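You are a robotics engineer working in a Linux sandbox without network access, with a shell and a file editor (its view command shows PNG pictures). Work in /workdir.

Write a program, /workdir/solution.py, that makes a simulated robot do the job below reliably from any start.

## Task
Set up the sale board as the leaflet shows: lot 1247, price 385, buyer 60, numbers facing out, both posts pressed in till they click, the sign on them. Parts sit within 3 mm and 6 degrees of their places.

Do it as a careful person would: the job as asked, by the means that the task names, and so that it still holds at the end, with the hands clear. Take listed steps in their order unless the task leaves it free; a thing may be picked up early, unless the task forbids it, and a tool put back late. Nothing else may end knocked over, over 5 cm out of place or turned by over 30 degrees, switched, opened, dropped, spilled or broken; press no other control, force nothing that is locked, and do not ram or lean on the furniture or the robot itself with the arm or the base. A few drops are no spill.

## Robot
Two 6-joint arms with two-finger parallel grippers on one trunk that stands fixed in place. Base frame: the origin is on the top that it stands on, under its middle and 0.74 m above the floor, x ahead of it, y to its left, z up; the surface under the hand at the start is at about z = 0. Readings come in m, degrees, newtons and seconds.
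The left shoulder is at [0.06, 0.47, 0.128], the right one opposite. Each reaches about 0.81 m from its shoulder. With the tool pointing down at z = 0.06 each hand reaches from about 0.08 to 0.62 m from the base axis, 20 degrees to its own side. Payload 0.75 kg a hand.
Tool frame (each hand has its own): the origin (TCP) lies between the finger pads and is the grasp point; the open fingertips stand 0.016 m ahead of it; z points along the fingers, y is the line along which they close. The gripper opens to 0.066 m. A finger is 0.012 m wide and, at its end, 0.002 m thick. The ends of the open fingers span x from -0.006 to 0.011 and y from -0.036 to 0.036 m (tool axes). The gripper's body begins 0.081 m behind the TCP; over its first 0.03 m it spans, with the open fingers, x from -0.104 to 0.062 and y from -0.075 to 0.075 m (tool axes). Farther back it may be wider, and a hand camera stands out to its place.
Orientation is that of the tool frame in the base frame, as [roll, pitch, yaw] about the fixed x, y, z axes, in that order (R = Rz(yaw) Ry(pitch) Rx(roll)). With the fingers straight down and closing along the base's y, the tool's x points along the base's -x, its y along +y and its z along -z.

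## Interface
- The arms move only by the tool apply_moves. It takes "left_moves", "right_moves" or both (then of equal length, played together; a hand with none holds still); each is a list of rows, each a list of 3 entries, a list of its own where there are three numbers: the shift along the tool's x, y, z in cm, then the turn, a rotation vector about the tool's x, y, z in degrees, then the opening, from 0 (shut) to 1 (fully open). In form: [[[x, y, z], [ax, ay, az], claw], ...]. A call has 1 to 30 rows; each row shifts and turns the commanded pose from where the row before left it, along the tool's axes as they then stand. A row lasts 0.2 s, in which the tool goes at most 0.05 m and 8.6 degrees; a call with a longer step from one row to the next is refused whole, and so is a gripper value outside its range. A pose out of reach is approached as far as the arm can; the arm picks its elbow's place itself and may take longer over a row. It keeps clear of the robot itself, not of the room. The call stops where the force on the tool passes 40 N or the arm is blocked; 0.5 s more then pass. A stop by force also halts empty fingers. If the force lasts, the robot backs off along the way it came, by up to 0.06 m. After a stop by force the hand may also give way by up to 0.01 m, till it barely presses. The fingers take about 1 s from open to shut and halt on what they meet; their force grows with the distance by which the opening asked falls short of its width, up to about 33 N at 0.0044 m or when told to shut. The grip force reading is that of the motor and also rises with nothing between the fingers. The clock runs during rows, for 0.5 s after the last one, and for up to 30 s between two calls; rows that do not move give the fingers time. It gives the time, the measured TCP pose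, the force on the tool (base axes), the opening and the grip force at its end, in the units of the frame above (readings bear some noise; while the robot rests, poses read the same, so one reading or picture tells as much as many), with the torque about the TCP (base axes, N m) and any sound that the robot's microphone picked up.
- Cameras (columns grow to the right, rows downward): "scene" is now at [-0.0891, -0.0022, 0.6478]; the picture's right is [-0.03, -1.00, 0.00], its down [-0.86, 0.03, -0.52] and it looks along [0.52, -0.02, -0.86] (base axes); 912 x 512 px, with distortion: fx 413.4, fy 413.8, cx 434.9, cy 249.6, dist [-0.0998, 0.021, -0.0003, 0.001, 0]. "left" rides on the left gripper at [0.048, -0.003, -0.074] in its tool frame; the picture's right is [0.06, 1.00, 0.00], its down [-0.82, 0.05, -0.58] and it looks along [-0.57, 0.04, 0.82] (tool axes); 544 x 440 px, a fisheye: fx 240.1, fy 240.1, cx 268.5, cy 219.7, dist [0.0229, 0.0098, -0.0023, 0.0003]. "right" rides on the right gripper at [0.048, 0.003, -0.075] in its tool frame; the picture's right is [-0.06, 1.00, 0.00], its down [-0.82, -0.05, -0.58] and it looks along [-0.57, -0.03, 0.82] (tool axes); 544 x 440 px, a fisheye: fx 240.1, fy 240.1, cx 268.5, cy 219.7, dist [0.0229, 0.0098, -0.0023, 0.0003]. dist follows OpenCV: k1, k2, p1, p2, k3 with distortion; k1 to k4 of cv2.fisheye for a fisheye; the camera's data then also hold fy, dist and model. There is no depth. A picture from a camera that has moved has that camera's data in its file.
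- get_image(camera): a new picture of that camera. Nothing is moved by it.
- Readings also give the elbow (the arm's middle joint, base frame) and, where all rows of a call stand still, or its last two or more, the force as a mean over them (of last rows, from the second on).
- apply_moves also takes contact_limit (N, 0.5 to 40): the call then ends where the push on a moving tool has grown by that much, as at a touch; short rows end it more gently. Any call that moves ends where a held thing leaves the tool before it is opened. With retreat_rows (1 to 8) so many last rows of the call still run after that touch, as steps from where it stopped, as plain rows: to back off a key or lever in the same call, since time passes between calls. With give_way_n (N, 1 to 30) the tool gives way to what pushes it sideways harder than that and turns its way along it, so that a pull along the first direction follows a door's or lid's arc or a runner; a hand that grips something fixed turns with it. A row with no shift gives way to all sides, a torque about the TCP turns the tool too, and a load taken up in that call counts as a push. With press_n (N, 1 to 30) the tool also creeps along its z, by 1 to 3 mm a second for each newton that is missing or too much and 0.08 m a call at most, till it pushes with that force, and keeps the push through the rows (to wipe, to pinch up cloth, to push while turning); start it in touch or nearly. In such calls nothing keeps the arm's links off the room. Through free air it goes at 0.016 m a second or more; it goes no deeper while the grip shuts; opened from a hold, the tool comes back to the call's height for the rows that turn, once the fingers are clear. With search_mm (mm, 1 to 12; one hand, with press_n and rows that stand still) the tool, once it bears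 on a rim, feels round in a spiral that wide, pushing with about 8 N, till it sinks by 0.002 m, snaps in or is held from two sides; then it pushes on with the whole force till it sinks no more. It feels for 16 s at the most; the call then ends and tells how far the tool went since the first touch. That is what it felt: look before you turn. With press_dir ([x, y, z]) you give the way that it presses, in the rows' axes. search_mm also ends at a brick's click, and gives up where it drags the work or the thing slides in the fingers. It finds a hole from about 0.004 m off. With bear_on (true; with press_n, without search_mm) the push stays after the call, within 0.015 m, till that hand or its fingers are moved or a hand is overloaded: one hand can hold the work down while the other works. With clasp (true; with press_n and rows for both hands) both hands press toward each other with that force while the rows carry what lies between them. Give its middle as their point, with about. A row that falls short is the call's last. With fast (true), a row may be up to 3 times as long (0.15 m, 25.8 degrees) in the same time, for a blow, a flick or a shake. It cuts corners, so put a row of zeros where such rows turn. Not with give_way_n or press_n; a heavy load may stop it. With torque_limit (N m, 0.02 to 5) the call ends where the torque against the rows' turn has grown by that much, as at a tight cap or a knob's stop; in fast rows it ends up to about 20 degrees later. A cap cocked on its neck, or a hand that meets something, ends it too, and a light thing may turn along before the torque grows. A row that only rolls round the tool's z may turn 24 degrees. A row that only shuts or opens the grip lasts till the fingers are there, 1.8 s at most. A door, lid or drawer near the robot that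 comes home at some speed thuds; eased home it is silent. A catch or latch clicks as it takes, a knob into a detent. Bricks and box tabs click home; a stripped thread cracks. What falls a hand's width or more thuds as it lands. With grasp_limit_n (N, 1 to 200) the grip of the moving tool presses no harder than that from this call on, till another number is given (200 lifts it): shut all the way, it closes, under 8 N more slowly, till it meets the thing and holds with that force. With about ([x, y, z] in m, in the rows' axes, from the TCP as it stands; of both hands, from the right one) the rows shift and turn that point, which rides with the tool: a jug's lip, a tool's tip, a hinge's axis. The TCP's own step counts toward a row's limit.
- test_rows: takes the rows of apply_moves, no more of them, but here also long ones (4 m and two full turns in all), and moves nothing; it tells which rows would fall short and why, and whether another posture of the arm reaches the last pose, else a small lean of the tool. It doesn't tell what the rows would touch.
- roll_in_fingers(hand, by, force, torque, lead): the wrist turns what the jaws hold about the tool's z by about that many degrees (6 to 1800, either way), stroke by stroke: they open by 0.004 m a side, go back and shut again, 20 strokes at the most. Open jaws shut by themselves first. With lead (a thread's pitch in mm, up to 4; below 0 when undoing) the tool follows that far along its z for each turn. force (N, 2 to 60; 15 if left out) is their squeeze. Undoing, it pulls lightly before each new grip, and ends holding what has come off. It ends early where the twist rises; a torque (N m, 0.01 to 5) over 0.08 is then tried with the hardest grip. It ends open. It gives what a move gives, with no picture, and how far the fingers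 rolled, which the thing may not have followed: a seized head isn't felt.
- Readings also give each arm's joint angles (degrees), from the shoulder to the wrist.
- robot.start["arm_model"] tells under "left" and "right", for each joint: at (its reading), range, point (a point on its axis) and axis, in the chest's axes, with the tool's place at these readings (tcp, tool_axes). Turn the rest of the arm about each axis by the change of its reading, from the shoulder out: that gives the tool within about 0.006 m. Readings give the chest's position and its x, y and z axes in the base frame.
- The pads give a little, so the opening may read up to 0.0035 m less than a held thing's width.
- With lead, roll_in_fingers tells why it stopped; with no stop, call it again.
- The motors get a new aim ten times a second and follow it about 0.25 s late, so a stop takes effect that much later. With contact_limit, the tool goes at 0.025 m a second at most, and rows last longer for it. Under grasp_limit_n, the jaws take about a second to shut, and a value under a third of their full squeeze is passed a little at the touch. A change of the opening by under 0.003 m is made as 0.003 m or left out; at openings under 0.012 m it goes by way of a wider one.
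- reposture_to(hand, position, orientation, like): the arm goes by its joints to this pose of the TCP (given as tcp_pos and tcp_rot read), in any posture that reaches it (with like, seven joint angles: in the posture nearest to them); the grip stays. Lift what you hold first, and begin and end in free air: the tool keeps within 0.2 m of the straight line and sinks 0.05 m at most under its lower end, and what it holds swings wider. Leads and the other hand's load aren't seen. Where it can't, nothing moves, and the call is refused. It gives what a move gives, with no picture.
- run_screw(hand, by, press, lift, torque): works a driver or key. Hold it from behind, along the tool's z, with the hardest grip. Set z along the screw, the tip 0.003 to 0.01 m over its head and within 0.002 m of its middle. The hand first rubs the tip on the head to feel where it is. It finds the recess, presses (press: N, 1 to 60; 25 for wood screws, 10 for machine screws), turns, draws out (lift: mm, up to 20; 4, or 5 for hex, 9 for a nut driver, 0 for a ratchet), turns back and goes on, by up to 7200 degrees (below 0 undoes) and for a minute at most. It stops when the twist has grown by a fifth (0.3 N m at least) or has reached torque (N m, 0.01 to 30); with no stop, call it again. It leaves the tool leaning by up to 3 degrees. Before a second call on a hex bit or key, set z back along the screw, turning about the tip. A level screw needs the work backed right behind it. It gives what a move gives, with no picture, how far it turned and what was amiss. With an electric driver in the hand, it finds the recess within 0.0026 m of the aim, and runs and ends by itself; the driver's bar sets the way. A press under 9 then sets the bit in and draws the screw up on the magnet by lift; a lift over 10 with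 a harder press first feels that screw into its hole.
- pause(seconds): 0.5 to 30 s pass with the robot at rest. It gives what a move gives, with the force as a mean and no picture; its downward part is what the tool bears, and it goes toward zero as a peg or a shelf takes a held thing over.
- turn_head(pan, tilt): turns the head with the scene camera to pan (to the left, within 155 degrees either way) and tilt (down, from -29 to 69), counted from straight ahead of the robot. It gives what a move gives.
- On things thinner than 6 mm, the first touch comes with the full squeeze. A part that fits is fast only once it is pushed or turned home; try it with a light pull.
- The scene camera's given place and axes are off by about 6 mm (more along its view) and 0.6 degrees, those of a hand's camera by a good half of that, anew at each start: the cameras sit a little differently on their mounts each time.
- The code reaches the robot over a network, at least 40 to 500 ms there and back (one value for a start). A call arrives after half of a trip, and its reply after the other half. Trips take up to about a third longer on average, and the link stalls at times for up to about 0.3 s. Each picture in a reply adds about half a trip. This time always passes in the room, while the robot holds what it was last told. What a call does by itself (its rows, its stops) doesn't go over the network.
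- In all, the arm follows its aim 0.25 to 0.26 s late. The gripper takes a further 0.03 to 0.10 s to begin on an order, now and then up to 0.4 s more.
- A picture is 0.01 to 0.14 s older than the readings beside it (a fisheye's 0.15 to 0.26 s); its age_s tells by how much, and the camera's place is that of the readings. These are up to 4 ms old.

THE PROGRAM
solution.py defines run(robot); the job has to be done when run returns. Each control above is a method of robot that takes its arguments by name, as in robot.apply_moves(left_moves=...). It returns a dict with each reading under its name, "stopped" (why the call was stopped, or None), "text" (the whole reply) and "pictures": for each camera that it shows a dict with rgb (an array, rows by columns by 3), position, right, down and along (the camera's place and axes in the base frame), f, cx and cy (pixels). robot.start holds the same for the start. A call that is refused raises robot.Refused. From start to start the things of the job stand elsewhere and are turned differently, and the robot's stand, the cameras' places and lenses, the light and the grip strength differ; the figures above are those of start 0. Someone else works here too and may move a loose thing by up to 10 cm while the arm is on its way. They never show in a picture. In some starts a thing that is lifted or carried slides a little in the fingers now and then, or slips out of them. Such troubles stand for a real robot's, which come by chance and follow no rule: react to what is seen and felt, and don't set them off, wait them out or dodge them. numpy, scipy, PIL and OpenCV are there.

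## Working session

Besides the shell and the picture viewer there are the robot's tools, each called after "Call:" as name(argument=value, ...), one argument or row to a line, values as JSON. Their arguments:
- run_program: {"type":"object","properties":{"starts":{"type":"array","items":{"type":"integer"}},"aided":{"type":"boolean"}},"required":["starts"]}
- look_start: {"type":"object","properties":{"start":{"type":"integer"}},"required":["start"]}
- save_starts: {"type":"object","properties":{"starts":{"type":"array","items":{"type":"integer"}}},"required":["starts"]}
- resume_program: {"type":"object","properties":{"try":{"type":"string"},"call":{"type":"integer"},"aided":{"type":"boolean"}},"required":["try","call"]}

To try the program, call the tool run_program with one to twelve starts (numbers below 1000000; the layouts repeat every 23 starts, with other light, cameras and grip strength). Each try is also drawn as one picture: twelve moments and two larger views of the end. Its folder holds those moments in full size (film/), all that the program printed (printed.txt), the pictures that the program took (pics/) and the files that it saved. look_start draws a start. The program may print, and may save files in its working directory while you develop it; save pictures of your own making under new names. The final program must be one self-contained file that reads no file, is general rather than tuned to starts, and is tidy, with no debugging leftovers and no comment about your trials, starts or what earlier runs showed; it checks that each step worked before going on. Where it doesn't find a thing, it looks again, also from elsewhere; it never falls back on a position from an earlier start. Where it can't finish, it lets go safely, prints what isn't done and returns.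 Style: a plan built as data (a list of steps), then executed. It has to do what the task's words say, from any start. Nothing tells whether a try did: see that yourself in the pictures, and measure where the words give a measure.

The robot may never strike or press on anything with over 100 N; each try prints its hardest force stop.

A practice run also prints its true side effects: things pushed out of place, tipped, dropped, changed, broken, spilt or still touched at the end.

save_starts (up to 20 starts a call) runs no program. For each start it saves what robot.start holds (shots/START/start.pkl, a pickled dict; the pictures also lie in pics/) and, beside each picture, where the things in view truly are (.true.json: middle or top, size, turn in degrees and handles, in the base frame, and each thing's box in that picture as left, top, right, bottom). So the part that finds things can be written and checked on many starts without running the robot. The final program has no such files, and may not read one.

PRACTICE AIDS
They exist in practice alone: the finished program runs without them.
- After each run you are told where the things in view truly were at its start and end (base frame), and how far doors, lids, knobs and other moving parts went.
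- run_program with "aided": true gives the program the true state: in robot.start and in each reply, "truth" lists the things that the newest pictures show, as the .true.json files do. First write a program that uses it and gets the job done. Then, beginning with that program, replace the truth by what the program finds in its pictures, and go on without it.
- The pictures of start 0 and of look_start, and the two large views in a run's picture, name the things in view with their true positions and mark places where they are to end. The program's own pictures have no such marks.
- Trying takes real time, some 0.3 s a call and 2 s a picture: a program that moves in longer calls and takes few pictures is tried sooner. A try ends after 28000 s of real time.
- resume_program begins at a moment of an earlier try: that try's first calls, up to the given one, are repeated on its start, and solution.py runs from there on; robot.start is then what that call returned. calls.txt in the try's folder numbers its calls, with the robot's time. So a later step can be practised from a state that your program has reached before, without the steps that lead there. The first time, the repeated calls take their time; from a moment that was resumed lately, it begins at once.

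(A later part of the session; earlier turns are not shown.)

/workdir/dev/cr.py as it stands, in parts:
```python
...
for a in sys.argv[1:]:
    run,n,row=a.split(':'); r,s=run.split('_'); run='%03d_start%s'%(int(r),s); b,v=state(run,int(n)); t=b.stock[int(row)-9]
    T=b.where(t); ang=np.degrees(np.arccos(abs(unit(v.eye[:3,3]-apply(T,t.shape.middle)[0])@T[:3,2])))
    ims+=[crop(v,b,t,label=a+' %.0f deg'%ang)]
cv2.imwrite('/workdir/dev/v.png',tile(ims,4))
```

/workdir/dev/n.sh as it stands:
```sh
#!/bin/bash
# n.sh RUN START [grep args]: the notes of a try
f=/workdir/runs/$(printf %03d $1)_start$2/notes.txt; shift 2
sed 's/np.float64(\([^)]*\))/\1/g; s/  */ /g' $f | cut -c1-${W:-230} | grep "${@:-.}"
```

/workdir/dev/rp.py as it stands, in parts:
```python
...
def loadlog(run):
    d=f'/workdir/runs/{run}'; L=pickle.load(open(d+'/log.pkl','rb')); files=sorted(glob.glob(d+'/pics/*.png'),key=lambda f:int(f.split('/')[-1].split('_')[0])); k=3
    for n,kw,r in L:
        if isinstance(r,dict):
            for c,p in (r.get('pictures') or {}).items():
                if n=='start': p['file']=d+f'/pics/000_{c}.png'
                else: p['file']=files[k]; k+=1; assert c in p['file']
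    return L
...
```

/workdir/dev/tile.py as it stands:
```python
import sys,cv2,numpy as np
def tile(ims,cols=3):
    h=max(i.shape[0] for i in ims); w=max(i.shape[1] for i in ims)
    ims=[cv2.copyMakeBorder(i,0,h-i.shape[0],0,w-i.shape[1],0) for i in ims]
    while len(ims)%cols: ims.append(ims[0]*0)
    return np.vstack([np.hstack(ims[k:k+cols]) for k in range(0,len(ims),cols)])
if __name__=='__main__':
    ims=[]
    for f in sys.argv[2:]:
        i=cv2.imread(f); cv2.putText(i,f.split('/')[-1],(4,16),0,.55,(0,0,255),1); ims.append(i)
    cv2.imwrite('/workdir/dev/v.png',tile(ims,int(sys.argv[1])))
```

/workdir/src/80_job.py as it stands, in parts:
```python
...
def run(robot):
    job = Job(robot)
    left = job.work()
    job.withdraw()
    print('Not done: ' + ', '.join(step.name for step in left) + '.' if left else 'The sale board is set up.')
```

Call:
run_program(
  starts=[0,1,2,3,4,5,6,7,8,9,10,11],
  aided=true,
)

```text
start 0: the program ran to its end; ended at 785 s after 425 calls; force stops 0; side effects: none; picture: runs/018_start0/film.png
truly, at the start (base frame, m): stepped board middle [0.318, -0.094, 0.066], turned -90.0 degrees; figure three block middle [0.132, -0.076, 0.028], turned 142.0 degrees; figure one block middle [0.024, 0.105, 0.028], turned -144.0 degrees; figure zero block middle [0.242, 0.221, 0.028], turned 148.0 degrees; figure seven block middle [0.555, 0.131, 0.028], turned -82.0 degrees; figure five block middle [0.134, 0.121, 0.028], turned 92.0 degrees; figure four block middle [0.503, -0.132, 0.028], turned 8.0 degrees; figure six block middle [0.222, -0.466, 0.028], turned 2.0 degrees; figure eight block middle [0.173, -0.315, 0.028], turned 134.0 degrees; figure two block middle [0.355, -0.308, 0.028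], turned 17.0 degrees; red sign middle [0.365, 0.381, 0.025], turned 151.0 degrees; brass post middle [0.443, -0.434, 0.052], turned -106.0 degrees; brass post middle [0.427, -0.487, 0.052], turned -106.0 degrees; post holder middle [0.435, -0.46, 0.012], turned -106.0 degrees; outer cheek middle [0.362, 0.653, 0.015], turned -90.0 degrees; leaflet middle [0.605, -0.39, 0.133], turned -86.0 degrees
truly, at the end (base frame, m): stepped board middle [0.317, -0.096, 0.066], turned -90.0 degrees; figure three block middle [0.293, -0.121, 0.074], turned -90.0 degrees; figure one block middle [0.349, -0.073, 0.112], turned -90.0 degrees; figure zero block middle [0.238, -0.218, 0.036], turned -90.0 degrees; figure seven block middle [0.349, -0.216, 0.112], turned -89.0 degrees; figure five block middle [0.294, -0.217, 0.074], turned -90.0 degrees; figure four block middle [0.349, -0.168, 0.112], turned -90.0 degrees; figure six block middle [0.237, -0.17, 0.036], turned -90.0 degrees; figure eight block middle [0.293, -0.169, 0.074], turned -90.0 degrees; figure two block middle [0.35, -0.12, 0.112], turned -90.0 degrees; red sign middle [0.4, -0.094, 0.173], turned -90.0 degrees; brass post middle [0.4, 0.025, 0.121], turned -176.0 degrees; brass post middle [0.402, -0.215, 0.121], turned 112.0 degrees; dome nut middle [0.135, 0.585, 0.011], turned -56.0 degrees; post holder middle [0.435, -0.46, 0.012], turned -106.0 degrees; middle cheek middle [0.265, 0.659, 0.014], turned -90.0 degrees
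At the left post: the post does not go in.
At the left post: the post does not go in.
The sale board is set up.
calls 426 pictures 133 t 784.7 cpu 93

start 1: the program ran to its end; ended at 856 s after 399 calls; force stops 0; side effects: none; picture: runs/018_start1/film.png
truly, at the start (base frame, m): stepped board middle [0.321, -0.013, 0.066], turned -90.0 degrees; figure three block middle [0.253, 0.274, 0.028], turned -29.0 degrees; figure one block middle [0.152, 0.142, 0.028], turned -42.0 degrees; figure zero block middle [0.277, 0.356, 0.028], turned 20.0 degrees; figure seven block middle [0.1, 0.001, 0.028], turned -78.0 degrees; figure five block middle [0.12, 0.28, 0.028], turned -156.0 degrees; figure four block middle [0.144, -0.303, 0.028], turned -159.0 degrees; figure six block middle [0.261, -0.457, 0.028], turned 153.0 degrees; figure eight block middle [0.154, -0.055, 0.028], turned -24.0 degrees; figure two block middle [0.284, -0.255, 0.028], turned 22.0 degrees; red sign middle [0.549, 0.183, 0.025], turned 106.0 degrees; brass post middle [0.394, -0.236, 0.052], turned -108.0 degrees; brass post middle [0.376, -0.289, 0.052], turned -108.0 degrees; post holder middle [0.385, -0.262, 0.012], turned -108.0 degrees; figure nine block middle [0.305, 0.273, 0.028], turned -87.0 degrees; leaflet middle [0.579, -0.371, 0.133], turned -102.0 degrees
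truly, at the end (base frame, m): stepped board middle [0.321, -0.013, 0.066], turned -90.0 degrees; figure three block middle [0.297, -0.037, 0.074], turned -90.0 degrees; figure one block middle [0.353, 0.01, 0.112], turned -90.0 degrees; figure zero block middle [0.241, -0.134, 0.036], turned -91.0 degrees; figure seven block middle [0.353, -0.134, 0.112], turned -90.0 degrees; figure five block middle [0.297, -0.135, 0.074], turned -90.0 degrees; figure four block middle [0.354, -0.085, 0.112], turned -90.0 degrees; figure six block middle [0.241, -0.087, 0.036], turned -90.0 degrees; figure eight block middle [0.297, -0.086, 0.074], turned -90.0 degrees; figure two block middle [0.354, -0.038, 0.112], turned -90.0 degrees; red sign middle [0.404, -0.012, 0.173], turned 90.0 degrees; brass post middle [0.405, 0.107, 0.121], turned 45.0 degrees; brass post middle [0.405, -0.133, 0.121], turned 165.0 degrees; figure nine block middle [0.305, 0.273, 0.028], turned -87.0 degrees; dome nut middle [0.135, 0.635, 0.011], turned -56.0 degrees; middle cheek middle [0.265, 0.709, 0.014], turned -90.0 degrees
At the 0 of the buyer: the grip on the blue block has the wrong width.
At the left post: the post does not go in.
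The sale board is set up.
calls 400 pictures 128 t 855.5 cpu 115

start 2: the program ran to its end; ended at 1187 s after 594 calls; force stops 0; side effects: none; picture: runs/018_start2/film.png
truly, at the start (base frame, m): stepped board middle [0.351, 0.047, 0.066], turned -177.0 degrees; figure three block middle [0.206, 0.258, 0.028], turned -168.0 degrees; figure one block middle [0.147, 0.03, 0.028], turned 139.0 degrees; figure zero block middle [0.125, 0.144, 0.028], turned -9.0 degrees; figure seven block middle [0.354, 0.429, 0.028], turned 132.0 degrees; figure five block middle [0.034, 0.157, 0.028], turned 38.0 degrees; figure four block middle [0.155, -0.113, 0.028], turned 17.0 degrees; figure six block middle [0.09, -0.127, 0.028], turned 13.0 degrees; figure eight block middle [0.131, -0.051, 0.028], turned -48.0 degrees; figure two block middle [0.36, -0.185, 0.028], turned -55.0 degrees; red sign middle [0.45, 0.32, 0.025], turned 107.0 degrees; brass post middle [0.232, -0.237, 0.052], turned -52.0 degrees; brass post middle [0.267, -0.281, 0.052], turned -52.0 degrees; post holder middle [0.249, -0.259, 0.012], turned -52.0 degrees; leaflet middle [0.546, -0.296, 0.133], turned -89.0 degrees; figure nine block middle [0.255, 0.323, 0.028], turned -87.0 degrees
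truly, at the end (base frame, m): stepped board middle [0.351, 0.047, 0.066], turned -177.0 degrees; figure three block middle [0.324, 0.07, 0.074], turned -177.0 degrees; figure one block middle [0.375, 0.017, 0.112], turned -176.0 degrees; figure zero block middle [0.225, 0.121, 0.036], turned -177.0 degrees; figure seven block middle [0.232, 0.009, 0.112], turned -177.0 degrees; figure five block middle [0.228, 0.065, 0.074], turned -177.0 degrees; figure four block middle [0.279, 0.011, 0.112], turned -177.0 degrees; figure six block middle [0.273, 0.124, 0.036], turned -177.0 degrees; figure eight block middle [0.276, 0.066, 0.074], turned -177.0 degrees; figure two block middle [0.327, 0.013, 0.112], turned -177.0 degrees; red sign middle [0.355, -0.038, 0.173], turned -177.0 degrees; brass post middle [0.475, -0.03, 0.121], turned 18.0 degrees; brass post middle [0.236, -0.043, 0.121], turned 48.0 degrees; figure nine block middle [0.255, 0.323, 0.028], turned -87.0 degrees; post holder middle [0.249, -0.259, 0.012], turned -52.0 degrees; dome nut middle [0.085, 0.685, 0.011], turned -56.0 degrees
At the sign: the sign has slipped from the fingers.
At the sign: the sign is out of reach.
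The sale board is set up.
calls 595 pictures 198 t 1187.1 cpu 232

start 3: the program ran to its end; ended at 814 s after 388 calls; force stops 0; side effects: none; picture: runs/018_start3/film.png
truly, at the start (base frame, m): stepped board middle [0.39, -0.041, 0.066], turned 93.0 degrees; figure three block middle [0.228, 0.394, 0.028], turned 130.0 degrees; figure one block middle [0.139, 0.083, 0.028], turned 103.0 degrees; figure zero block middle [0.487, 0.327, 0.028], turned -52.0 degrees; figure seven block middle [0.189, 0.038, 0.028], turned 142.0 degrees; figure five block middle [0.487, 0.273, 0.028], turned -16.0 degrees; figure four block middle [0.099, 0.057, 0.028], turned -84.0 degrees; figure six block middle [0.419, -0.418, 0.028], turned -171.0 degrees; figure eight block middle [0.128, -0.202, 0.028], turned -67.0 degrees; figure two block middle [0.196, -0.226, 0.028], turned -45.0 degrees; red sign middle [0.398, 0.162, 0.025], turned -1.0 degrees; brass post middle [0.249, -0.335, 0.052], turned -55.0 degrees; brass post middle [0.281, -0.38, 0.052], turned -55.0 degrees; post holder middle [0.265, -0.358, 0.012], turned -55.0 degrees; figure nine block middle [0.305, 0.273, 0.028], turned -87.0 degrees; leaflet middle [0.622, -0.402, 0.133], turned -92.0 degrees
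truly, at the end (base frame, m): stepped board middle [0.389, -0.04, 0.066], turned 93.0 degrees; figure three block middle [0.411, -0.014, 0.074], turned 93.0 degrees; figure one block middle [0.358, -0.064, 0.112], turned 93.0 degrees; figure zero block middle [0.462, 0.085, 0.036], turned 93.0 degrees; figure seven block middle [0.351, 0.078, 0.112], turned 93.0 degrees; figure five block middle [0.406, 0.081, 0.074], turned 93.0 degrees; figure four block middle [0.353, 0.031, 0.112], turned 93.0 degrees; figure six block middle [0.465, 0.037, 0.036], turned 93.0 degrees; figure eight block middle [0.409, 0.034, 0.074], turned 93.0 degrees; figure two block middle [0.355, -0.017, 0.112], turned 93.0 degrees; red sign middle [0.304, -0.044, 0.173], turned 93.0 degrees; brass post middle [0.311, -0.164, 0.121], turned 78.0 degrees; brass post middle [0.298, 0.075, 0.121], turned -133.0 degrees; post holder middle [0.265, -0.358, 0.012], turned -55.0 degrees; figure nine block middle [0.305, 0.273, 0.028], turned -87.0 degrees; dome nut middle [0.135, 0.635, 0.011], turned -56.0 degrees
The sale board is set up.
calls 389 pictures 124 t 813.3 cpu 100

start 4: the program ran to its end; ended at 1239 s after 478 calls; force stops 0; side effects: none; picture: runs/018_start4/film.png
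truly, at the start (base frame, m): stepped board middle [0.537, -0.017, 0.066], turned -1.0 degrees; figure three block middle [0.153, 0.048, 0.028], turned -105.0 degrees; figure one block middle [0.289, 0.166, 0.028], turned -73.0 degrees; figure zero block middle [0.274, 0.438, 0.028], turned 102.0 degrees; figure seven block middle [0.267, 0.008, 0.028], turned 81.0 degrees; figure five block middle [0.309, 0.079, 0.028], turned -9.0 degrees; figure four block middle [0.45, -0.22, 0.028], turned -96.0 degrees; figure six block middle [0.366, -0.438, 0.028], turned 174.0 degrees; figure eight block middle [0.273, -0.165, 0.028], turned -2.0 degrees; figure two block middle [0.23, -0.228, 0.028], turned 102.0 degrees; red sign middle [0.545, 0.266, 0.025], turned -103.0 degrees; brass post middle [0.363, -0.227, 0.052], turned -88.0 degrees; brass post middle [0.365, -0.283, 0.052], turned -88.0 degrees; post holder middle [0.364, -0.255, 0.012], turned -88.0 degrees; figure nine block middle [0.305, 0.273, 0.028], turned -87.0 degrees; leaflet middle [0.612, -0.387, 0.133], turned -90.0 degrees
truly, at the end (base frame, m): stepped board middle [0.28, 0.067, 0.066], turned -24.0 degrees; figure three block middle [0.086, 0.183, 0.028], turned -164.0 degrees; figure one block middle [0.272, 0.105, 0.112], turned -24.0 degrees; figure zero block middle [0.274, 0.438, 0.028], turned 102.0 degrees; figure seven block middle [0.4, 0.048, 0.117], turned -24.0 degrees; figure five block middle [0.335, 0.195, 0.028], turned 173.0 degrees; figure four block middle [0.357, 0.067, 0.115], turned -24.0 degrees; figure six block middle [0.366, -0.438, 0.028], turned 174.0 degrees; figure eight block middle [0.273, -0.165, 0.028], turned -2.0 degrees; figure two block middle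 [0.315, 0.087, 0.112], turned -24.0 degrees; red sign middle [0.545, 0.266, 0.025], turned -103.0 degrees; brass post middle [0.363, -0.227, 0.052], turned -88.0 degrees; brass post middle [0.365, -0.283, 0.052], turned -88.0 degrees; figure nine block middle [0.305, 0.273, 0.028], turned -87.0 degrees; dome nut middle [0.135, 0.635, 0.011], turned -56.0 degrees; middle cheek middle [0.265, 0.708, 0.014], turned -90.0 degrees
At the 7 of the lot: the white block does not show where it should.
At the 7 of the lot: the 7 of the lot was not found.
At the 7 of the lot: the 7 of the lot was not found.
At the 7 of the lot: the 7 of the lot was not found.
At the 7 of the lot: the 7 of the lot was not found.
At the 7 of the lot: the 7 of the lot was not found.
At the 7 of the lot: the 7 of the lot was not found.
At the 7 of the lot: the 7 of the lot was not found.
At the 7 of the lot: the 7 of the lot was not found.
At the 7 of the lot: the 7 of the lot was not found.
Not done: the 7 of the lot, the 3 of the price, the 8 of the price, the 5 of the price, the 6 of the buyer, the 0 of the buyer, the left post, the right post, the sign.
calls 479 pictures 188 t 1238.5 cpu 239

start 5: the program ran to its end; ended at 765 s after 378 calls; force stops 10, the hardest at 40 N; side effects: none; picture: runs/018_start5/film.png
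truly, at the start (base frame, m): stepped board middle [0.442, 0.035, 0.066], turned -168.0 degrees; figure three block middle [0.092, 0.04, 0.028], turned 59.0 degrees; figure one block middle [0.171, 0.062, 0.028], turned -102.0 degrees; figure zero block middle [0.165, 0.229, 0.028], turned -152.0 degrees; figure seven block middle [0.227, 0.488, 0.028], turned 167.0 degrees; figure five block middle [0.194, 0.392, 0.028], turned 152.0 degrees; figure four block middle [0.297, -0.183, 0.028], turned 88.0 degrees; figure six block middle [0.198, 0.12, 0.028], turned -30.0 degrees; figure eight block middle [0.145, -0.017, 0.028], turned -107.0 degrees; figure two block middle [0.233, -0.085, 0.028], turned 88.0 degrees; red sign middle [0.44, 0.306, 0.025], turned 58.0 degrees; brass post middle [0.198, -0.287, 0.052], turned -128.0 degrees; brass post middle [0.164, -0.332, 0.052], turned -128.0 degrees; leaflet middle [0.543, -0.332, 0.133], turned -87.0 degrees; post holder middle [0.181, -0.309, 0.012], turned -128.0 degrees; figure nine block middle [0.255, 0.323, 0.028], turned -87.0 degrees
truly, at the end (base frame, m): stepped board middle [0.435, 0.012, 0.066], turned -175.0 degrees; figure three block middle [0.409, 0.034, 0.074], turned -175.0 degrees; figure one block middle [0.461, -0.019, 0.112], turned -175.0 degrees; figure zero block middle [0.307, 0.082, 0.036], turned -175.0 degrees; figure seven block middle [0.318, -0.029, 0.112], turned -175.0 degrees; figure five block middle [0.312, 0.027, 0.074], turned -175.0 degrees; figure four block middle [0.365, -0.025, 0.112], turned -175.0 degrees; figure six block middle [0.355, 0.086, 0.036], turned -175.0 degrees; figure eight block middle [0.361, 0.031, 0.074], turned -175.0 degrees; figure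 two block middle [0.413, -0.022, 0.112], turned -175.0 degrees; red sign middle [0.44, 0.306, 0.025], turned 58.0 degrees; brass post middle [0.561, -0.062, 0.121], turned 110.0 degrees; figure nine block middle [0.255, 0.323, 0.028], turned -87.0 degrees; post holder middle [0.181, -0.311, 0.012], turned -128.0 degrees; leaflet middle [0.543, -0.332, 0.133], turned -87.0 degrees; dome nut middle [0.085, 0.685, 0.011], turned -56.0 degrees
At the left post: the post does not show where it should.
At the left post: the right hand was stopped: stopped in row 7 (right hand): the force on the tool passed its limit at 40 N (the readings are from after the stop); the commanded pose is now the measured one.
At the left post: the right hand was stopped: stopped in row 5 (right hand): the force on the tool passed its limit at 40 N (the readings are from after the stop); the commanded pose is now the measured one.
At the left post: the right hand was stopped: stopped in row 5 (right hand): the force on the tool passed its limit at 40 N (the readings are from after the stop); the commanded pose is now the measured one.
At the left post: the right hand was stopped: stopped in row 5 (right hand): the force on the tool passed its limit at 40 N (the readings are from after the stop); the commanded pose is now the measured one.
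At the left post: the right hand was stopped: stopped in row 6 (right hand): the force on the tool passed its limit at 40 N (the readings are from after the stop); the commanded pose is now the measured one.
At the left post: the right hand was stopped: stopped in row 5 (right hand): the force on the tool passed its limit at 40 N (the readings are from after the stop); the commanded pose is now the measured one.
At the left post: the right hand was stopped: stopped in row 5 (right hand): the force on the tool passed its limit at 40 N (the readings are from after the stop); the commanded pose is now the measured one.
At the left post: the right hand was stopped: stopped in row 5 (right hand): the force on the tool passed its limit at 40 N (the readings are from after the stop); the commanded pose is now the measured one.
At the left post: the right hand was stopped: stopped in row 5 (right hand): the force on the tool passed its limit at 40 N (the readings are from after the stop); the commanded pose is now the measured one.
At the left post: the right hand was stopped: stopped in row 4 (right hand): the force on the tool passed its limit at 40 N (the readings are from after the stop); the commanded pose is now the measured one.
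Not done: the left post, the right post, the sign.
calls 379 pictures 113 t 765.1 cpu 134

start 6: the program ran to its end; ended at 1164 s after 524 calls; force stops 0; side effects: none; picture: runs/018_start6/film.png
truly, at the start (base frame, m): stepped board middle [0.281, -0.036, 0.066], turned 31.0 degrees; figure three block middle [0.3, 0.207, 0.028], turned 179.0 degrees; figure one block middle [0.126, 0.204, 0.028], turned 38.0 degrees; figure zero block middle [0.215, 0.239, 0.028], turned 103.0 degrees; figure seven block middle [0.545, 0.13, 0.028], turned 41.0 degrees; figure five block middle [0.16, 0.36, 0.028], turned -53.0 degrees; figure four block middle [0.203, -0.253, 0.028], turned 1.0 degrees; figure six block middle [0.335, -0.26, 0.028], turned -42.0 degrees; figure eight block middle [0.274, -0.274, 0.028], turned -109.0 degrees; figure two block middle [0.413, -0.247, 0.028], turned -104.0 degrees; red sign middle [0.373, 0.284, 0.025], turned 100.0 degrees; brass post middle [0.318, -0.348, 0.052], turned -94.0 degrees; brass post middle [0.314, -0.404, 0.052], turned -94.0 degrees; post holder middle [0.316, -0.376, 0.012], turned -94.0 degrees; figure nine block middle [0.305, 0.273, 0.028], turned -87.0 degrees; outer cheek middle [0.362, 0.703, 0.015], turned -90.0 degrees
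truly, at the end (base frame, m): stepped board middle [0.28, -0.038, 0.066], turned 31.0 degrees; figure three block middle [0.313, -0.045, 0.074], turned 31.0 degrees; figure one block middle [0.244, -0.022, 0.112], turned 31.0 degrees; figure zero block middle [0.425, -0.042, 0.036], turned 31.0 degrees; figure seven block middle [0.367, 0.052, 0.112], turned 31.0 degrees; figure five block middle [0.396, 0.005, 0.074], turned 31.0 degrees; figure four block middle [0.326, 0.027, 0.112], turned 31.0 degrees; figure six block middle [0.384, -0.069, 0.036], turned 31.0 degrees; figure eight block middle [0.355, -0.02, 0.074], turned 31.0 degrees; figure two block middle [0.285, 0.003, 0.112], turned 31.0 degrees; red sign middle [0.235, 0.035, 0.173], turned -149.0 degrees; brass post middle [0.134, -0.028, 0.121], turned -119.0 degrees; brass post middle [0.339, 0.097, 0.121], turned -164.0 degrees; post holder middle [0.317, -0.376, 0.012], turned -93.0 degrees; figure nine block middle [0.305, 0.273, 0.028], turned -87.0 degrees; dome nut middle [0.135, 0.635, 0.011], turned -56.0 degrees
At the 5 of the price: the left hand does not get to its place.
The sale board is set up.
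calls 525 pictures 168 t 1163.6 cpu 236

start 7: the program ran to its end; ended at 818 s after 424 calls; force stops 0; side effects: none; picture: runs/018_start7/film.png
truly, at the start (base frame, m): stepped board middle [0.296, -0.059, 0.066], turned -90.0 degrees; figure three block middle [0.371, 0.334, 0.028], turned -42.0 degrees; figure one block middle [0.141, 0.26, 0.028], turned 124.0 degrees; figure zero block middle [0.272, 0.18, 0.028], turned -73.0 degrees; figure seven block middle [0.484, -0.08, 0.028], turned 142.0 degrees; figure five block middle [0.254, 0.381, 0.028], turned 144.0 degrees; figure four block middle [0.156, -0.097, 0.028], turned 74.0 degrees; figure six block middle [0.167, -0.302, 0.028], turned 19.0 degrees; figure eight block middle [0.278, -0.255, 0.028], turned 60.0 degrees; figure two block middle [0.31, -0.484, 0.028], turned -115.0 degrees; red sign middle [0.523, 0.232, 0.025], turned -66.0 degrees; brass post middle [0.377, -0.383, 0.052], turned -88.0 degrees; brass post middle [0.379, -0.439, 0.052], turned -88.0 degrees; post holder middle [0.378, -0.411, 0.012], turned -88.0 degrees; leaflet middle [0.577, -0.384, 0.133], turned -91.0 degrees; figure nine block middle [0.305, 0.273, 0.028], turned -87.0 degrees
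truly, at the end (base frame, m): stepped board middle [0.295, -0.06, 0.066], turned -89.0 degrees; figure three block middle [0.271, -0.086, 0.074], turned -89.0 degrees; figure one block middle [0.328, -0.036, 0.112], turned -89.0 degrees; figure zero block middle [0.217, -0.183, 0.036], turned -89.0 degrees; figure seven block middle [0.329, -0.181, 0.112], turned -89.0 degrees; figure five block middle [0.274, -0.181, 0.074], turned -89.0 degrees; figure four block middle [0.328, -0.133, 0.112], turned -89.0 degrees; figure six block middle [0.216, -0.135, 0.036], turned -89.0 degrees; figure eight block middle [0.273, -0.133, 0.074], turned -89.0 degrees; figure two block middle [0.328, -0.084, 0.112], turned -89.0 degrees; red sign middle [0.379, -0.059, 0.173], turned -89.0 degrees; brass post middle [0.378, 0.061, 0.121], turned 46.0 degrees; brass post middle [0.381, -0.179, 0.121], turned -38.0 degrees; post holder middle [0.378, -0.411, 0.012], turned -88.0 degrees; figure nine block middle [0.305, 0.273, 0.028], turned -87.0 degrees; plate rest middle [0.315, 0.705, 0.006], turned -90.0 degrees
At the sign: the board does not show where it should.
The sale board is set up.
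calls 425 pictures 134 t 817.5 cpu 106

start 8: the program ran to its end; ended at 1002 s after 552 calls; force stops 0; side effects: none; picture: runs/018_start8/film.png
truly, at the start (base frame, m): stepped board middle [0.263, 0.064, 0.066], turned -90.0 degrees; figure three block middle [0.122, -0.017, 0.028], turned 130.0 degrees; figure one block middle [0.1, 0.191, 0.028], turned 37.0 degrees; figure zero block middle [0.327, 0.314, 0.028], turned -174.0 degrees; figure seven block middle [0.203, 0.351, 0.028], turned 179.0 degrees; figure five block middle [0.309, 0.259, 0.028], turned 53.0 degrees; figure four block middle [0.251, -0.147, 0.028], turned 113.0 degrees; figure six block middle [0.342, -0.135, 0.028], turned -143.0 degrees; figure eight block middle [0.129, -0.27, 0.028], turned 144.0 degrees; figure two block middle [0.197, -0.13, 0.028], turned 15.0 degrees; red sign middle [0.447, 0.404, 0.025], turned -4.0 degrees; brass post middle [0.206, -0.308, 0.052], turned -90.0 degrees; brass post middle [0.206, -0.364, 0.052], turned -90.0 degrees; post holder middle [0.206, -0.336, 0.012], turned -90.0 degrees; figure nine block middle [0.255, 0.323, 0.028], turned -87.0 degrees; leaflet middle [0.556, -0.297, 0.133], turned -92.0 degrees
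truly, at the end (base frame, m): stepped board middle [0.263, 0.065, 0.066], turned -90.0 degrees; figure three block middle [0.238, 0.04, 0.074], turned -90.0 degrees; figure one block middle [0.294, 0.088, 0.112], turned -90.0 degrees; figure zero block middle [0.182, -0.056, 0.036], turned -90.0 degrees; figure seven block middle [0.295, -0.056, 0.112], turned -90.0 degrees; figure five block middle [0.238, -0.056, 0.074], turned -90.0 degrees; figure four block middle [0.295, -0.008, 0.112], turned -90.0 degrees; figure six block middle [0.183, -0.008, 0.036], turned -90.0 degrees; figure eight block middle [0.238, -0.008, 0.074], turned -90.0 degrees; figure two block middle [0.294, 0.039, 0.112], turned -90.0 degrees; red sign middle [0.347, 0.065, 0.173], turned 90.0 degrees; brass post middle [0.346, 0.185, 0.121], turned -136.0 degrees; brass post middle [0.347, -0.055, 0.121], turned 61.0 degrees; figure nine block middle [0.255, 0.323, 0.028], turned -87.0 degrees; post holder middle [0.206, -0.336, 0.012], turned -90.0 degrees; dome nut middle [0.085, 0.685, 0.011], turned -56.0 degrees
At the left post: the post does not go in.
At the left post: the post does not go in.
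At the sign: the sign has slipped from the fingers.
The sale board is set up.
calls 553 pictures 170 t 1001.5 cpu 148

start 9: the program ran to its end; ended at 915 s after 344 calls; force stops 0; side effects: none; picture: runs/018_start9/film.png
truly, at the start (base frame, m): stepped board middle [0.447, 0.007, 0.066], turned -2.0 degrees; figure three block middle [0.219, 0.082, 0.028], turned -72.0 degrees; figure one block middle [0.124, 0.133, 0.028], turned -3.0 degrees; figure zero block middle [0.139, 0.252, 0.028], turned -30.0 degrees; figure seven block middle [0.132, 0.047, 0.028], turned -170.0 degrees; figure five block middle [0.191, 0.333, 0.028], turned 90.0 degrees; figure four block middle [0.329, -0.148, 0.028], turned 138.0 degrees; figure six block middle [0.409, -0.374, 0.028], turned 159.0 degrees; figure eight block middle [0.012, -0.254, 0.028], turned -106.0 degrees; figure two block middle [0.1, -0.018, 0.028], turned -47.0 degrees; red sign middle [0.436, 0.282, 0.025], turned -117.0 degrees; brass post middle [0.369, -0.215, 0.052], turned -111.0 degrees; brass post middle [0.349, -0.268, 0.052], turned -111.0 degrees; post holder middle [0.359, -0.241, 0.012], turned -111.0 degrees; figure nine block middle [0.305, 0.273, 0.028], turned -87.0 degrees; leaflet middle [0.606, -0.35, 0.133], turned -91.0 degrees
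truly, at the end (base frame, m): stepped board middle [0.31, 0.001, 0.066], turned 7.0 degrees; figure three block middle [0.254, 0.158, 0.028], turned -26.0 degrees; figure one block middle [0.283, 0.03, 0.112], turned 7.0 degrees; figure zero block middle [0.139, 0.252, 0.028], turned -30.0 degrees; figure seven block middle [0.164, 0.149, 0.028], turned -165.0 degrees; figure five block middle [0.191, 0.333, 0.028], turned 90.0 degrees; figure four block middle [0.376, 0.041, 0.117], turned 7.0 degrees; figure six block middle [0.409, -0.374, 0.028], turned 159.0 degrees; figure eight block middle [0.012, -0.254, 0.028], turned -106.0 degrees; figure two block middle [0.328, 0.035, 0.114], turned 7.0 degrees; red sign middle [0.436, 0.282, 0.025], turned -117.0 degrees; brass post middle [0.369, -0.215, 0.052], turned -111.0 degrees; brass post middle [0.349, -0.268, 0.052], turned -111.0 degrees; figure nine block middle [0.305, 0.273, 0.028], turned -87.0 degrees; dome nut middle [0.135, 0.635, 0.011], turned -56.0 degrees; middle cheek middle [0.265, 0.709, 0.014], turned -90.0 degrees
At the 4 of the lot: the white block does not show where it should.
At the 4 of the lot: the 4 of the lot was not found.
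At the 4 of the lot: the 4 of the lot was not found.
At the 4 of the lot: the 4 of the lot was not found.
At the 4 of the lot: the 4 of the lot was not found.
At the 4 of the lot: the 4 of the lot was not found.
At the 4 of the lot: the 4 of the lot was not found.
At the 4 of the lot: the 4 of the lot was not found.
At the 4 of the lot: the 4 of the lot was not found.
Not done: the 4 of the lot, the 7 of the lot, the 3 of the price, the 8 of the price, the 5 of the price, the 6 of the buyer, the 0 of the buyer, the left post, the right post, the sign.
calls 345 pictures 133 t 914.7 cpu 166

start 10: the program ran to its end; ended at 1280 s after 604 calls; force stops 0; side effects: none; picture: runs/018_start10/film.png
truly, at the start (base frame, m): stepped board middle [0.315, -0.014, 0.066], turned 35.0 degrees; figure three block middle [0.213, 0.288, 0.028], turned -56.0 degrees; figure one block middle [0.389, 0.463, 0.028], turned -51.0 degrees; figure zero block middle [0.397, 0.27, 0.028], turned -22.0 degrees; figure seven block middle [0.258, 0.503, 0.028], turned -108.0 degrees; figure five block middle [0.137, 0.208, 0.028], turned 112.0 degrees; figure four block middle [0.131, -0.226, 0.028], turned 105.0 degrees; figure six block middle [0.217, -0.308, 0.028], turned -75.0 degrees; figure eight block middle [0.243, -0.238, 0.028], turned -114.0 degrees; figure two block middle [0.39, -0.23, 0.028], turned -168.0 degrees; red sign middle [0.507, 0.312, 0.025], turned 68.0 degrees; brass post middle [0.4, -0.297, 0.052], turned -51.0 degrees; brass post middle [0.436, -0.341, 0.052], turned -51.0 degrees; post holder middle [0.418, -0.319, 0.012], turned -51.0 degrees; figure nine block middle [0.305, 0.323, 0.028], turned -87.0 degrees; leaflet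 middle [0.619, -0.347, 0.133], turned -90.0 degrees
truly, at the end (base frame, m): stepped board middle [0.315, -0.014, 0.066], turned 35.0 degrees; figure three block middle [0.349, -0.02, 0.074], turned 35.0 degrees; figure one block middle [0.278, -0.001, 0.112], turned 35.0 degrees; figure zero block middle [0.46, -0.01, 0.036], turned 35.0 degrees; figure seven block middle [0.395, 0.082, 0.112], turned 35.0 degrees; figure five block middle [0.428, 0.036, 0.074], turned 35.0 degrees; figure four block middle [0.357, 0.053, 0.112], turned 35.0 degrees; figure six block middle [0.421, -0.038, 0.036], turned 35.0 degrees; figure eight block middle [0.388, 0.008, 0.074], turned 35.0 degrees; figure two block middle [0.317, 0.026, 0.112], turned 35.0 degrees; red sign middle [0.267, 0.056, 0.173], turned -145.0 degrees; brass post middle [0.169, -0.015, 0.121], turned 80.0 degrees; brass post middle [0.365, 0.124, 0.121], turned -161.0 degrees; figure nine block middle [0.305, 0.323, 0.028], turned -87.0 degrees; post holder middle [0.418, -0.319, 0.012], turned -51.0 degrees; dome nut middle [0.135, 0.685, 0.011], turned -56.0 degrees
At the 4 of the lot: there is no free way for the right hand.
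The sale board is set up.
calls 605 pictures 195 t 1279.4 cpu 226

start 11: the program ran to its end; ended at 673 s after 380 calls; force stops 0; side effects: none; picture: runs/018_start11/film.png
truly, at the start (base frame, m): stepped board middle [0.318, -0.069, 0.066], turned 87.0 degrees; figure three block middle [0.155, -0.16, 0.028], turned -170.0 degrees; figure one block middle [0.525, 0.154, 0.028], turned 8.0 degrees; figure zero block middle [0.136, 0.202, 0.028], turned 100.0 degrees; figure seven block middle [0.129, -0.065, 0.028], turned -63.0 degrees; figure five block middle [0.151, 0.051, 0.028], turned -50.0 degrees; figure four block middle [0.389, -0.297, 0.028], turned 169.0 degrees; figure six block middle [0.287, -0.402, 0.028], turned -158.0 degrees; figure eight block middle [0.205, -0.416, 0.028], turned 98.0 degrees; figure two block middle [0.316, -0.3, 0.028], turned -106.0 degrees; red sign middle [0.31, 0.287, 0.025], turned -91.0 degrees; brass post middle [0.234, -0.273, 0.052], turned -77.0 degrees; brass post middle [0.247, -0.328, 0.052], turned -77.0 degrees; leaflet middle [0.546, -0.38, 0.133], turned -88.0 degrees; outer cheek middle [0.312, 0.653, 0.015], turned -90.0 degrees; plate rest middle [0.265, 0.655, 0.006], turned -90.0 degrees
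truly, at the end (base frame, m): stepped board middle [0.318, -0.07, 0.066], turned 87.0 degrees; figure three block middle [0.343, -0.047, 0.074], turned 87.0 degrees; figure one block middle [0.284, -0.091, 0.112], turned 87.0 degrees; figure zero block middle [0.404, 0.047, 0.036], turned 87.0 degrees; figure seven block middle [0.293, 0.053, 0.112], turned 87.0 degrees; figure five block middle [0.348, 0.05, 0.074], turned 87.0 degrees; figure four block middle [0.29, 0.004, 0.112], turned 87.0 degrees; figure six block middle [0.401, -0.002, 0.036], turned 87.0 degrees; figure eight block middle [0.346, 0.001, 0.074], turned 87.0 degrees; figure two block middle [0.288, -0.044, 0.112], turned 87.0 degrees; red sign middle [0.234, -0.064, 0.173], turned -93.0 degrees; brass post middle [0.228, -0.185, 0.121], turned -168.0 degrees; brass post middle [0.241, 0.054, 0.121], turned -18.0 degrees; post holder middle [0.239, -0.301, 0.012], turned -78.0 degrees; middle cheek middle [0.215, 0.659, 0.014], turned -90.0 degrees; outer cheek middle [0.312, 0.653, 0.015], turned -90.0 degrees
The sale board is set up.
calls 381 pictures 125 t 672.4 cpu 103
```

```bash
cd /workdir
ls runs/018_start4; tail -3 runs/018_start4/calls.txt | cut -c1-200; cd dev; W=200 ./n.sh 18 4 | head -110 | grep -v "home"
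```

```text
beliefs.pkl.gz
calls.txt
film
film.png
log.pkl
notes.txt
pics
printed.txt
snaps.pkl
solution.py
476 1232.7 s apply_moves
477 1233.0 s get_image
478 1238.5 s apply_moves
[5 t=10.9] found scene board 9 [ 0.53 -0.03 0. ] [0. 0. 1.] 0.96 0.96
[5 t=10.9] found scene leaflet 10 [ 0.6 -0.39 0. ] [0. 0. 1.] 0.92 0.75
[5 t=10.9] found scene sign 11 [0.54 0.26 0. ] [0. 0. 1.] 0.94 0.44
[5 t=10.9] found scene holder 12 [ 0.35 -0.26 0. ] [0. 0. 1.] 1.0 0.98
[5 t=10.9] found scene white 15 [0.26 0.01 0. ] [0. 0. 1.] 1.0 0.99
[5 t=10.9] found scene white 16 [0.29 0.16 0. ] [0. 0. 1.] 0.93 0.96
[5 t=10.9] found scene white 17 [ 0.22 -0.23 0. ] [0. 0. 1.] 0.91 1.0
[5 t=10.9] found scene white 18 [ 0.44 -0.22 0. ] [0. 0. 1.] 0.87 0.89
[5 t=10.9] found scene yellow 19 [ 0.27 -0.17 0. ] [0. 0. 1.] 1.0 1.0
[5 t=10.9] found scene yellow 20 [0.15 0.05 0. ] [0. 0. 1.] 0.93 1.0
[5 t=10.9] found scene yellow 21 [0.3 0.27 0. ] [0. 0. 1.] 0.87 1.0
[5 t=10.9] found scene yellow 22 [0.3 0.08 0. ] [0. 0. 1.] 0.89 1.0
[5 t=10.9] found scene blue 23 [0.27 0.44 0. ] [0. 0. 1.] 1.0 0.97
[5 t=10.9] found scene blue 24 [ 0.36 -0.44 0. ] [0. 0. 1.] 0.97 0.86
[12 t=40.0] ===== the 1 of the lot
[12 t=40.0] plan 6.6 [(0, 'l', 11, 1.8), (1, 'l', 11, 4.8)]
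[12 t=40.0] plan 6.6 [(0, 'l', 11, 1.8), (1, 'l', 11, 4.8)]
[19 t=56.2] shut white 17.0 for 18.0
[20 t=58.0] plan 4.8 [(0, 'l', 480, 1.7), (1, 'l', 480, 4.8)]
[31 t=81.7] entered 7.1 [ 1.2 -0.1]
[32 t=83.4] lowered to -0.3 3 [ 2. -5. 9.]
[35 t=86.7] put white [ 0.34 -0.8 0.65 -0.25 0.66 0.08]
[38 t=96.5] ===== the 2 of the lot
[38 t=96.5] clearing 2
[38 t=96.5] plan 0.1 [(0, 'r', 7, 0.0), (59, 'r', 7, 0.1)]
[45 t=116.2] shut white 17.0 for 18.0
[46 t=118.2] plan 0.1 [(0, 'r', 480, 0.0), (90, 'r', 480, 0.1)]
[52 t=133.6] lowered to 0.4 1.5 [-1. -3. 4.]
[55 t=136.6] put white [-1.17 0.71 -0. -0.01 -0.02 -0.51]
[57 t=144.1] ===== the 2 of the lot
[57 t=144.1] clearing 2
[57 t=144.1] plan 1.0 [(0, 'l', 9, 0.5), (189, 'l', 9, 0.5)]
[62 t=158.1] shut yellow 17.0 for 18.0
[63 t=159.8] plan 0.5 [(0, 'l', 480, 0.5), (39, 'l', 480, 0.5)]
[68 t=168.7] lowered to -1.5 1.5 [-1. 4. 4.]
[71 t=171.7] put yellow [ 0.89 1.17 -0.03 0. -0. -0. ]
[73 t=177.1] ===== the 2 of the lot
[73 t=177.1] clearing 1
[73 t=177.1] plan 0.1 [(0, 'l', 7, 0.0), (157, 'l', 7, 0.1)]
[77 t=192.2] miss left white 15 [(18, 0.48, 1.0, 0), (16, 0.83, 0.97, 0)]
[78 t=194.5] shut yellow 17.0 for 18.0
[79 t=196.4] plan 0.1 [(0, 'l', 480, 0.0), (87, 'l', 480, 0.1)]
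[85 t=210.9] lowered to 0.0 1.5 [ 0. -0. 7.]
[88 t=214.0] put yellow [-1.33 0.81 0. -0.01 -0.01 0.13]
[90 t=218.9] ===== the 2 of the lot
[97 t=234.2] shut board 12.0 for 12.0
[103 t=250.0] dragged 22 18 [ 9.16 -12.8 0.16 0.02 0.03 -6.35]
[105 t=256.5] ===== the 2 of the lot
[105 t=256.5] plan 5.9 [(0, 'r', 7, 0.0), (113, 'r', 7, 0.1), (113, 'l', 24, 1.1), (1, 'l', 24, 1.1)]
[110 t=269.6] shut white 17.0 for 18.0
[111 t=271.3] plan 11.2 [(0, 'r', 480, 0.0), (190, 'r', 480, 0.0), (190, 'r', 5, 0.5), (175, 'r', 5, 1.8), (175, 'l', 5, 0.9), (1, 'l', 5, 1.1)]
[116 t=278.9] lowered to -0.3 1.5 [1. 0. 8.]
[119 t=282.0] put white [-0.88 -0.13 0.01 0.01 -0.02 0.13]
[121 t=288.5] ===== the 2 of the lot
[121 t=288.5] plan 6.9 [(0, 'r', 5, 0.4), (126, 'r', 5, 0.7), (126, 'l', 5, 1.0), (1, 'l', 5, 1.1)]
[126 t=301.4] shut white 17.0 for 18.0
[127 t=303.2] plan 6.2 [(0, 'r', 480, 0.4), (154, 'r', 480, 0.7), (154, 'l', 5, 0.8), (1, 'l', 5, 1.1)]
[132 t=312.9] lowered to 0.7 1.5 [1. 2. 8.]
[135 t=316.2] put white [-0.28 0.23 -0.02 -0.01 -0.01 -0.15]
[138 t=325.6] ===== the 2 of the lot
[138 t=325.6] plan 1.6 [(0, 'l', 5, 0.6), (1, 'l', 5, 1.0)]
[141 t=336.2] miss left yellow 20 [(46, 0.71, 0.98, 0), (41, 1.0, 0.96, 0)]
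[144 t=341.8] shut white 17.0 for 18.0
[145 t=343.8] plan 1.0 [(0, 'l', 480, 0.6), (1, 'l', 480, 1.0)]
```

```bash
cd /workdir/dev; W=170 ./n.sh 18 4 -v "home\|plan" | awk '/^\[14[0-9]/{f=1} f' | head -34; echo; W=170 ./n.sh 18 9 -v "home\|plan\|found scene" | grep -A30 dragged | head -40
```

```text
[141 t=336.2] miss left yellow 20 [(46, 0.71, 0.98, 0), (41, 1.0, 0.96, 0)]
[144 t=341.8] shut white 17.0 for 18.0
[155 t=363.7] entered 6.6 [-0.7 0.4]
[156 t=365.3] lowered to -0.4 3 [ 5. -7. 12.]
[159 t=368.6] put white [-0.25 0.86 0.34 0.35 -0.97 0. ]
[161 t=374.7] ===== the 4 of the lot
[166 t=386.0] shut white 17.0 for 18.0
[172 t=397.8] lowered to 0.2 1.5 [-2. -3. 5.]
[175 t=400.9] put white [-1.11 0.79 -0. -0. -0. 0.04]
[177 t=406.6] ===== the 4 of the lot
[183 t=423.6] shut white 17.0 for 18.0
[199 t=449.4] entered 7.7 [-0.1 0.1]
[200 t=450.9] lowered to 0.1 3 [-6. 9. 4.]
[203 t=454.0] put white [-0.41 0.55 0.08 -0.07 -0.56 0.22]
[205 t=460.6] ===== the 7 of the lot
[205 t=460.6] clearing 1
[207 t=474.1] miss left yellow 20 [(72, 0.73, 0.99, 0), (72, 0.84, 1.0, 0)]
[209 t=477.1] miss left white 15 [(44, 0.74, 0.9, 0), (43, 0.89, 0.83, 0)]
[210 t=479.8] shut yellow 17.0 for 18.0
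[216 t=489.5] lowered to -0.1 1.5 [ 1. -1. 5.]
[219 t=493.0] put yellow [ 1.01 -0.64 -0.03 -0. 0.03 -0.43]
[221 t=499.9] ===== the 7 of the lot
[226 t=516.7] shut board 12.0 for 12.0
[231 t=525.5] dragged 14 13 [12.72 14.53 -0.03 0.11 -0.02 1.97]
[233 t=531.0] ===== the 7 of the lot
[238 t=543.6] shut white 17.0 for 18.0
[244 t=555.2] lowered to -0.4 1.5 [3. 2. 8.]
[247 t=558.3] put white [-1.37 -0.05 -0.01 -0.01 -0.01 0.34]
[249 t=565.0] ===== the 7 of the lot
[255 t=580.0] shut white 17.0 for 18.0
[260 t=588.7] miss left white 15 [(84, 0.56, 1.0, 0), (77, 0.74, 0.99, 1)]
[266 t=597.7] entered 5.8 [-0.9 -0.1]
[267 t=599.2] lowered to 7.8 3 [-2. -1. 16.]
[268 t=600.7] lowered to -3.1 9 [-6. 7. 18.]

[147 t=353.6] dragged 17 14 [-1.55 8.37 0.04 -0.1 -0.02 3.49]
[149 t=360.0] ===== the 4 of the lot
[154 t=374.6] shut white 16.8 for 18.0
[160 t=384.8] lowered to -0.3 1.5 [0. 2. 8.]
[163 t=388.2] put white [ 0.57 -0.18 -0. -0.01 -0.04 -0.3 ]
[166 t=398.9] ===== the 4 of the lot
[169 t=409.2] miss right yellow 21 [(33, 0.51, 0.97, 1), (33, 0.65, 1.0, 2)]
[172 t=415.0] shut white 16.8 for 18.0
[178 t=429.7] miss right white 15 [(95, 0.45, 1.0, 0), (88, 0.78, 1.0, 1)]
[180 t=433.0] miss right white 15 [(86, 0.55, 1.0, 0), (86, 0.74, 0.99, 0)]
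[201 t=463.9] entered 5.7 [0.2 0.1]
[202 t=465.3] lowered to 7.2 3 [ 0. 5. 14.]
[203 t=467.2] lowered to -1.5 9 [ -9. -13. 17.]
[206 t=471.0] lost white 15
[206 t=471.0] TROUBLE the white block does not show where it should
[208 t=478.1] miss scene yellow 21 [(38, 0.49, 0.97, 2), (37, 0.94, 0.99, 1)]
[211 t=489.8] miss right white 15 [(56, 0.25, 0.77, 0), (56, 0.25, 0.77, 0)]
[213 t=497.8] miss right white 15 [(90, 0.12, 0.67, 1), (75, 0.18, 0.71, 1)]
[215 t=504.3] miss right white 15 [(76, 0.16, 0.77, 0), (84, 0.14, 0.8, 1)]
[217 t=509.6] miss right white 15 [(70, 0.14, 0.72, 0), (70, 0.14, 0.8, 0)]
[219 t=515.0] miss right white 15 [(71, 0.08, 0.76, 0), (71, 0.08, 0.73, 0)]
[221 t=523.2] miss right white 15 [(79, 0.13, 0.77, 0), (84, 0.15, 0.69, 1)]
[223 t=528.6] miss right white 15 [(74, 0.15, 0.82, 0), (74, 0.17, 0.78, 0)]
[223 t=528.6] TROUBLE the 4 of the lot was not found
[227 t=544.7] miss left white 15 [(84, 0.1, 0.98, 0), (85, 0.15, 0.94, 0)]
[230 t=559.0] miss right white 15 [(72, 0.14, 0.79, 0), (72, 0.13, 0.75, 0)]
[233 t=572.1] miss left white 15 [(78, 0.1, 0.93, 0), (79, 0.17, 0.92, 0)]
[235 t=576.6] miss left white 15 [(76, 0.12, 0.98, 0), (75, 0.12, 0.94, 0)]
[238 t=589.7] miss right white 15 [(80, 0.08, 0.67, 0), (80, 0.1, 0.7, 0)]
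[240 t=594.3] miss right white 15 [(79, 0.11, 0.7, 0), (79, 0.14, 0.69, 0)]
[242 t=600.3] miss right white 15 [(75, 0.13, 0.76, 0), (65, 0.23, 0.73, 5)]
```

```bash
cd /workdir/dev; W=170 ./n.sh 18 9 | awk '/^\[166/{f=1} /^\[206/{exit} f'; cat > pic.py <<'E'
"""pic.py COLS RUN:call ... : raw pictures (optionally :x0,y0,x1,y1 crop)"""
from lib import *
ims=[]
for a in sys.argv[2:]:
    run,n,*c=a.split(':'); r,s=run.split('_'); L=rp.loadlog('%03d_start%s'%(int(r),s)); p=list(L[int(n)][2]['pictures'].values())[0]; im=cv2.imread(p['file'])
    if c: x0,y0,x1,y1=map(int,c[0].split(',')); im=im[y0:y1,x0:x1]
    k=min(544/im.shape[1],440/im.shape[0]); im=cv2.resize(im,None,fx=k,fy=k,interpolation=cv2.INTER_CUBIC); o=np.zeros((440,544,3),np.uint8); o[:im.shape[0],:im.shape[1]]=im
    cv2.putText(o,a,(3,13),0,.45,(255,0,255),1); ims.append(o)
cv2.imwrite('/workdir/dev/v.png',tile(ims,int(sys.argv[1])))
E
python pic.py 3 18_9:180:100,0,444,280 18_9:200:100,0,444,280 18_9:206:100,0,444,280 18_9:213 18_4:265:100,0,444,280 18_4:271:100,0,444,280
```

```text
[166 t=398.9] ===== the 4 of the lot
[166 t=398.9] plan 2.5 [(0, 'r', 4, 1.0), (1, 'r', 4, 1.5)]
[169 t=409.2] miss right yellow 21 [(33, 0.51, 0.97, 1), (33, 0.65, 1.0, 2)]
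[169 t=409.2] home 0 [-0.13 -1.89 0.15] 2.03
[169 t=409.2] home 0 [-21.4 -11.97 -40.53] 27.52
[171 t=412.5] home 1 [ 0.68 -0.77 -0.41] 1.1
[172 t=415.0] shut white 16.8 for 18.0
[173 t=416.9] plan 1.7 [(0, 'r', 480, 1.0), (1, 'r', 480, 1.7)]
[178 t=429.7] miss right white 15 [(95, 0.45, 1.0, 0), (88, 0.78, 1.0, 1)]
[178 t=429.7] home 0 [-2.11 1.63 2.35] 7.92
[180 t=433.0] miss right white 15 [(86, 0.55, 1.0, 0), (86, 0.74, 0.99, 0)]
[180 t=433.0] home 1 [1.82 0.36 0.19] 3.03
[180 t=433.0] home 0 [ 1.82 0.36 -18.81] 6.49
[185 t=440.1] home 1 [ 0.83 -0.03 -4.47] 1.82
[190 t=446.8] home 2 [ 0.62 -1.56 -1.77] 1.95
[195 t=453.6] home 3 [0.46 1.36 3.34] 2.47
[200 t=460.6] home 4 [-1. 0.48 -1.62] 1.26
[201 t=463.9] entered 5.7 [0.2 0.1]
[202 t=465.3] lowered to 7.2 3 [ 0. 5. 14.]
[203 t=467.2] lowered to -1.5 9 [ -9. -13. 17.]
```

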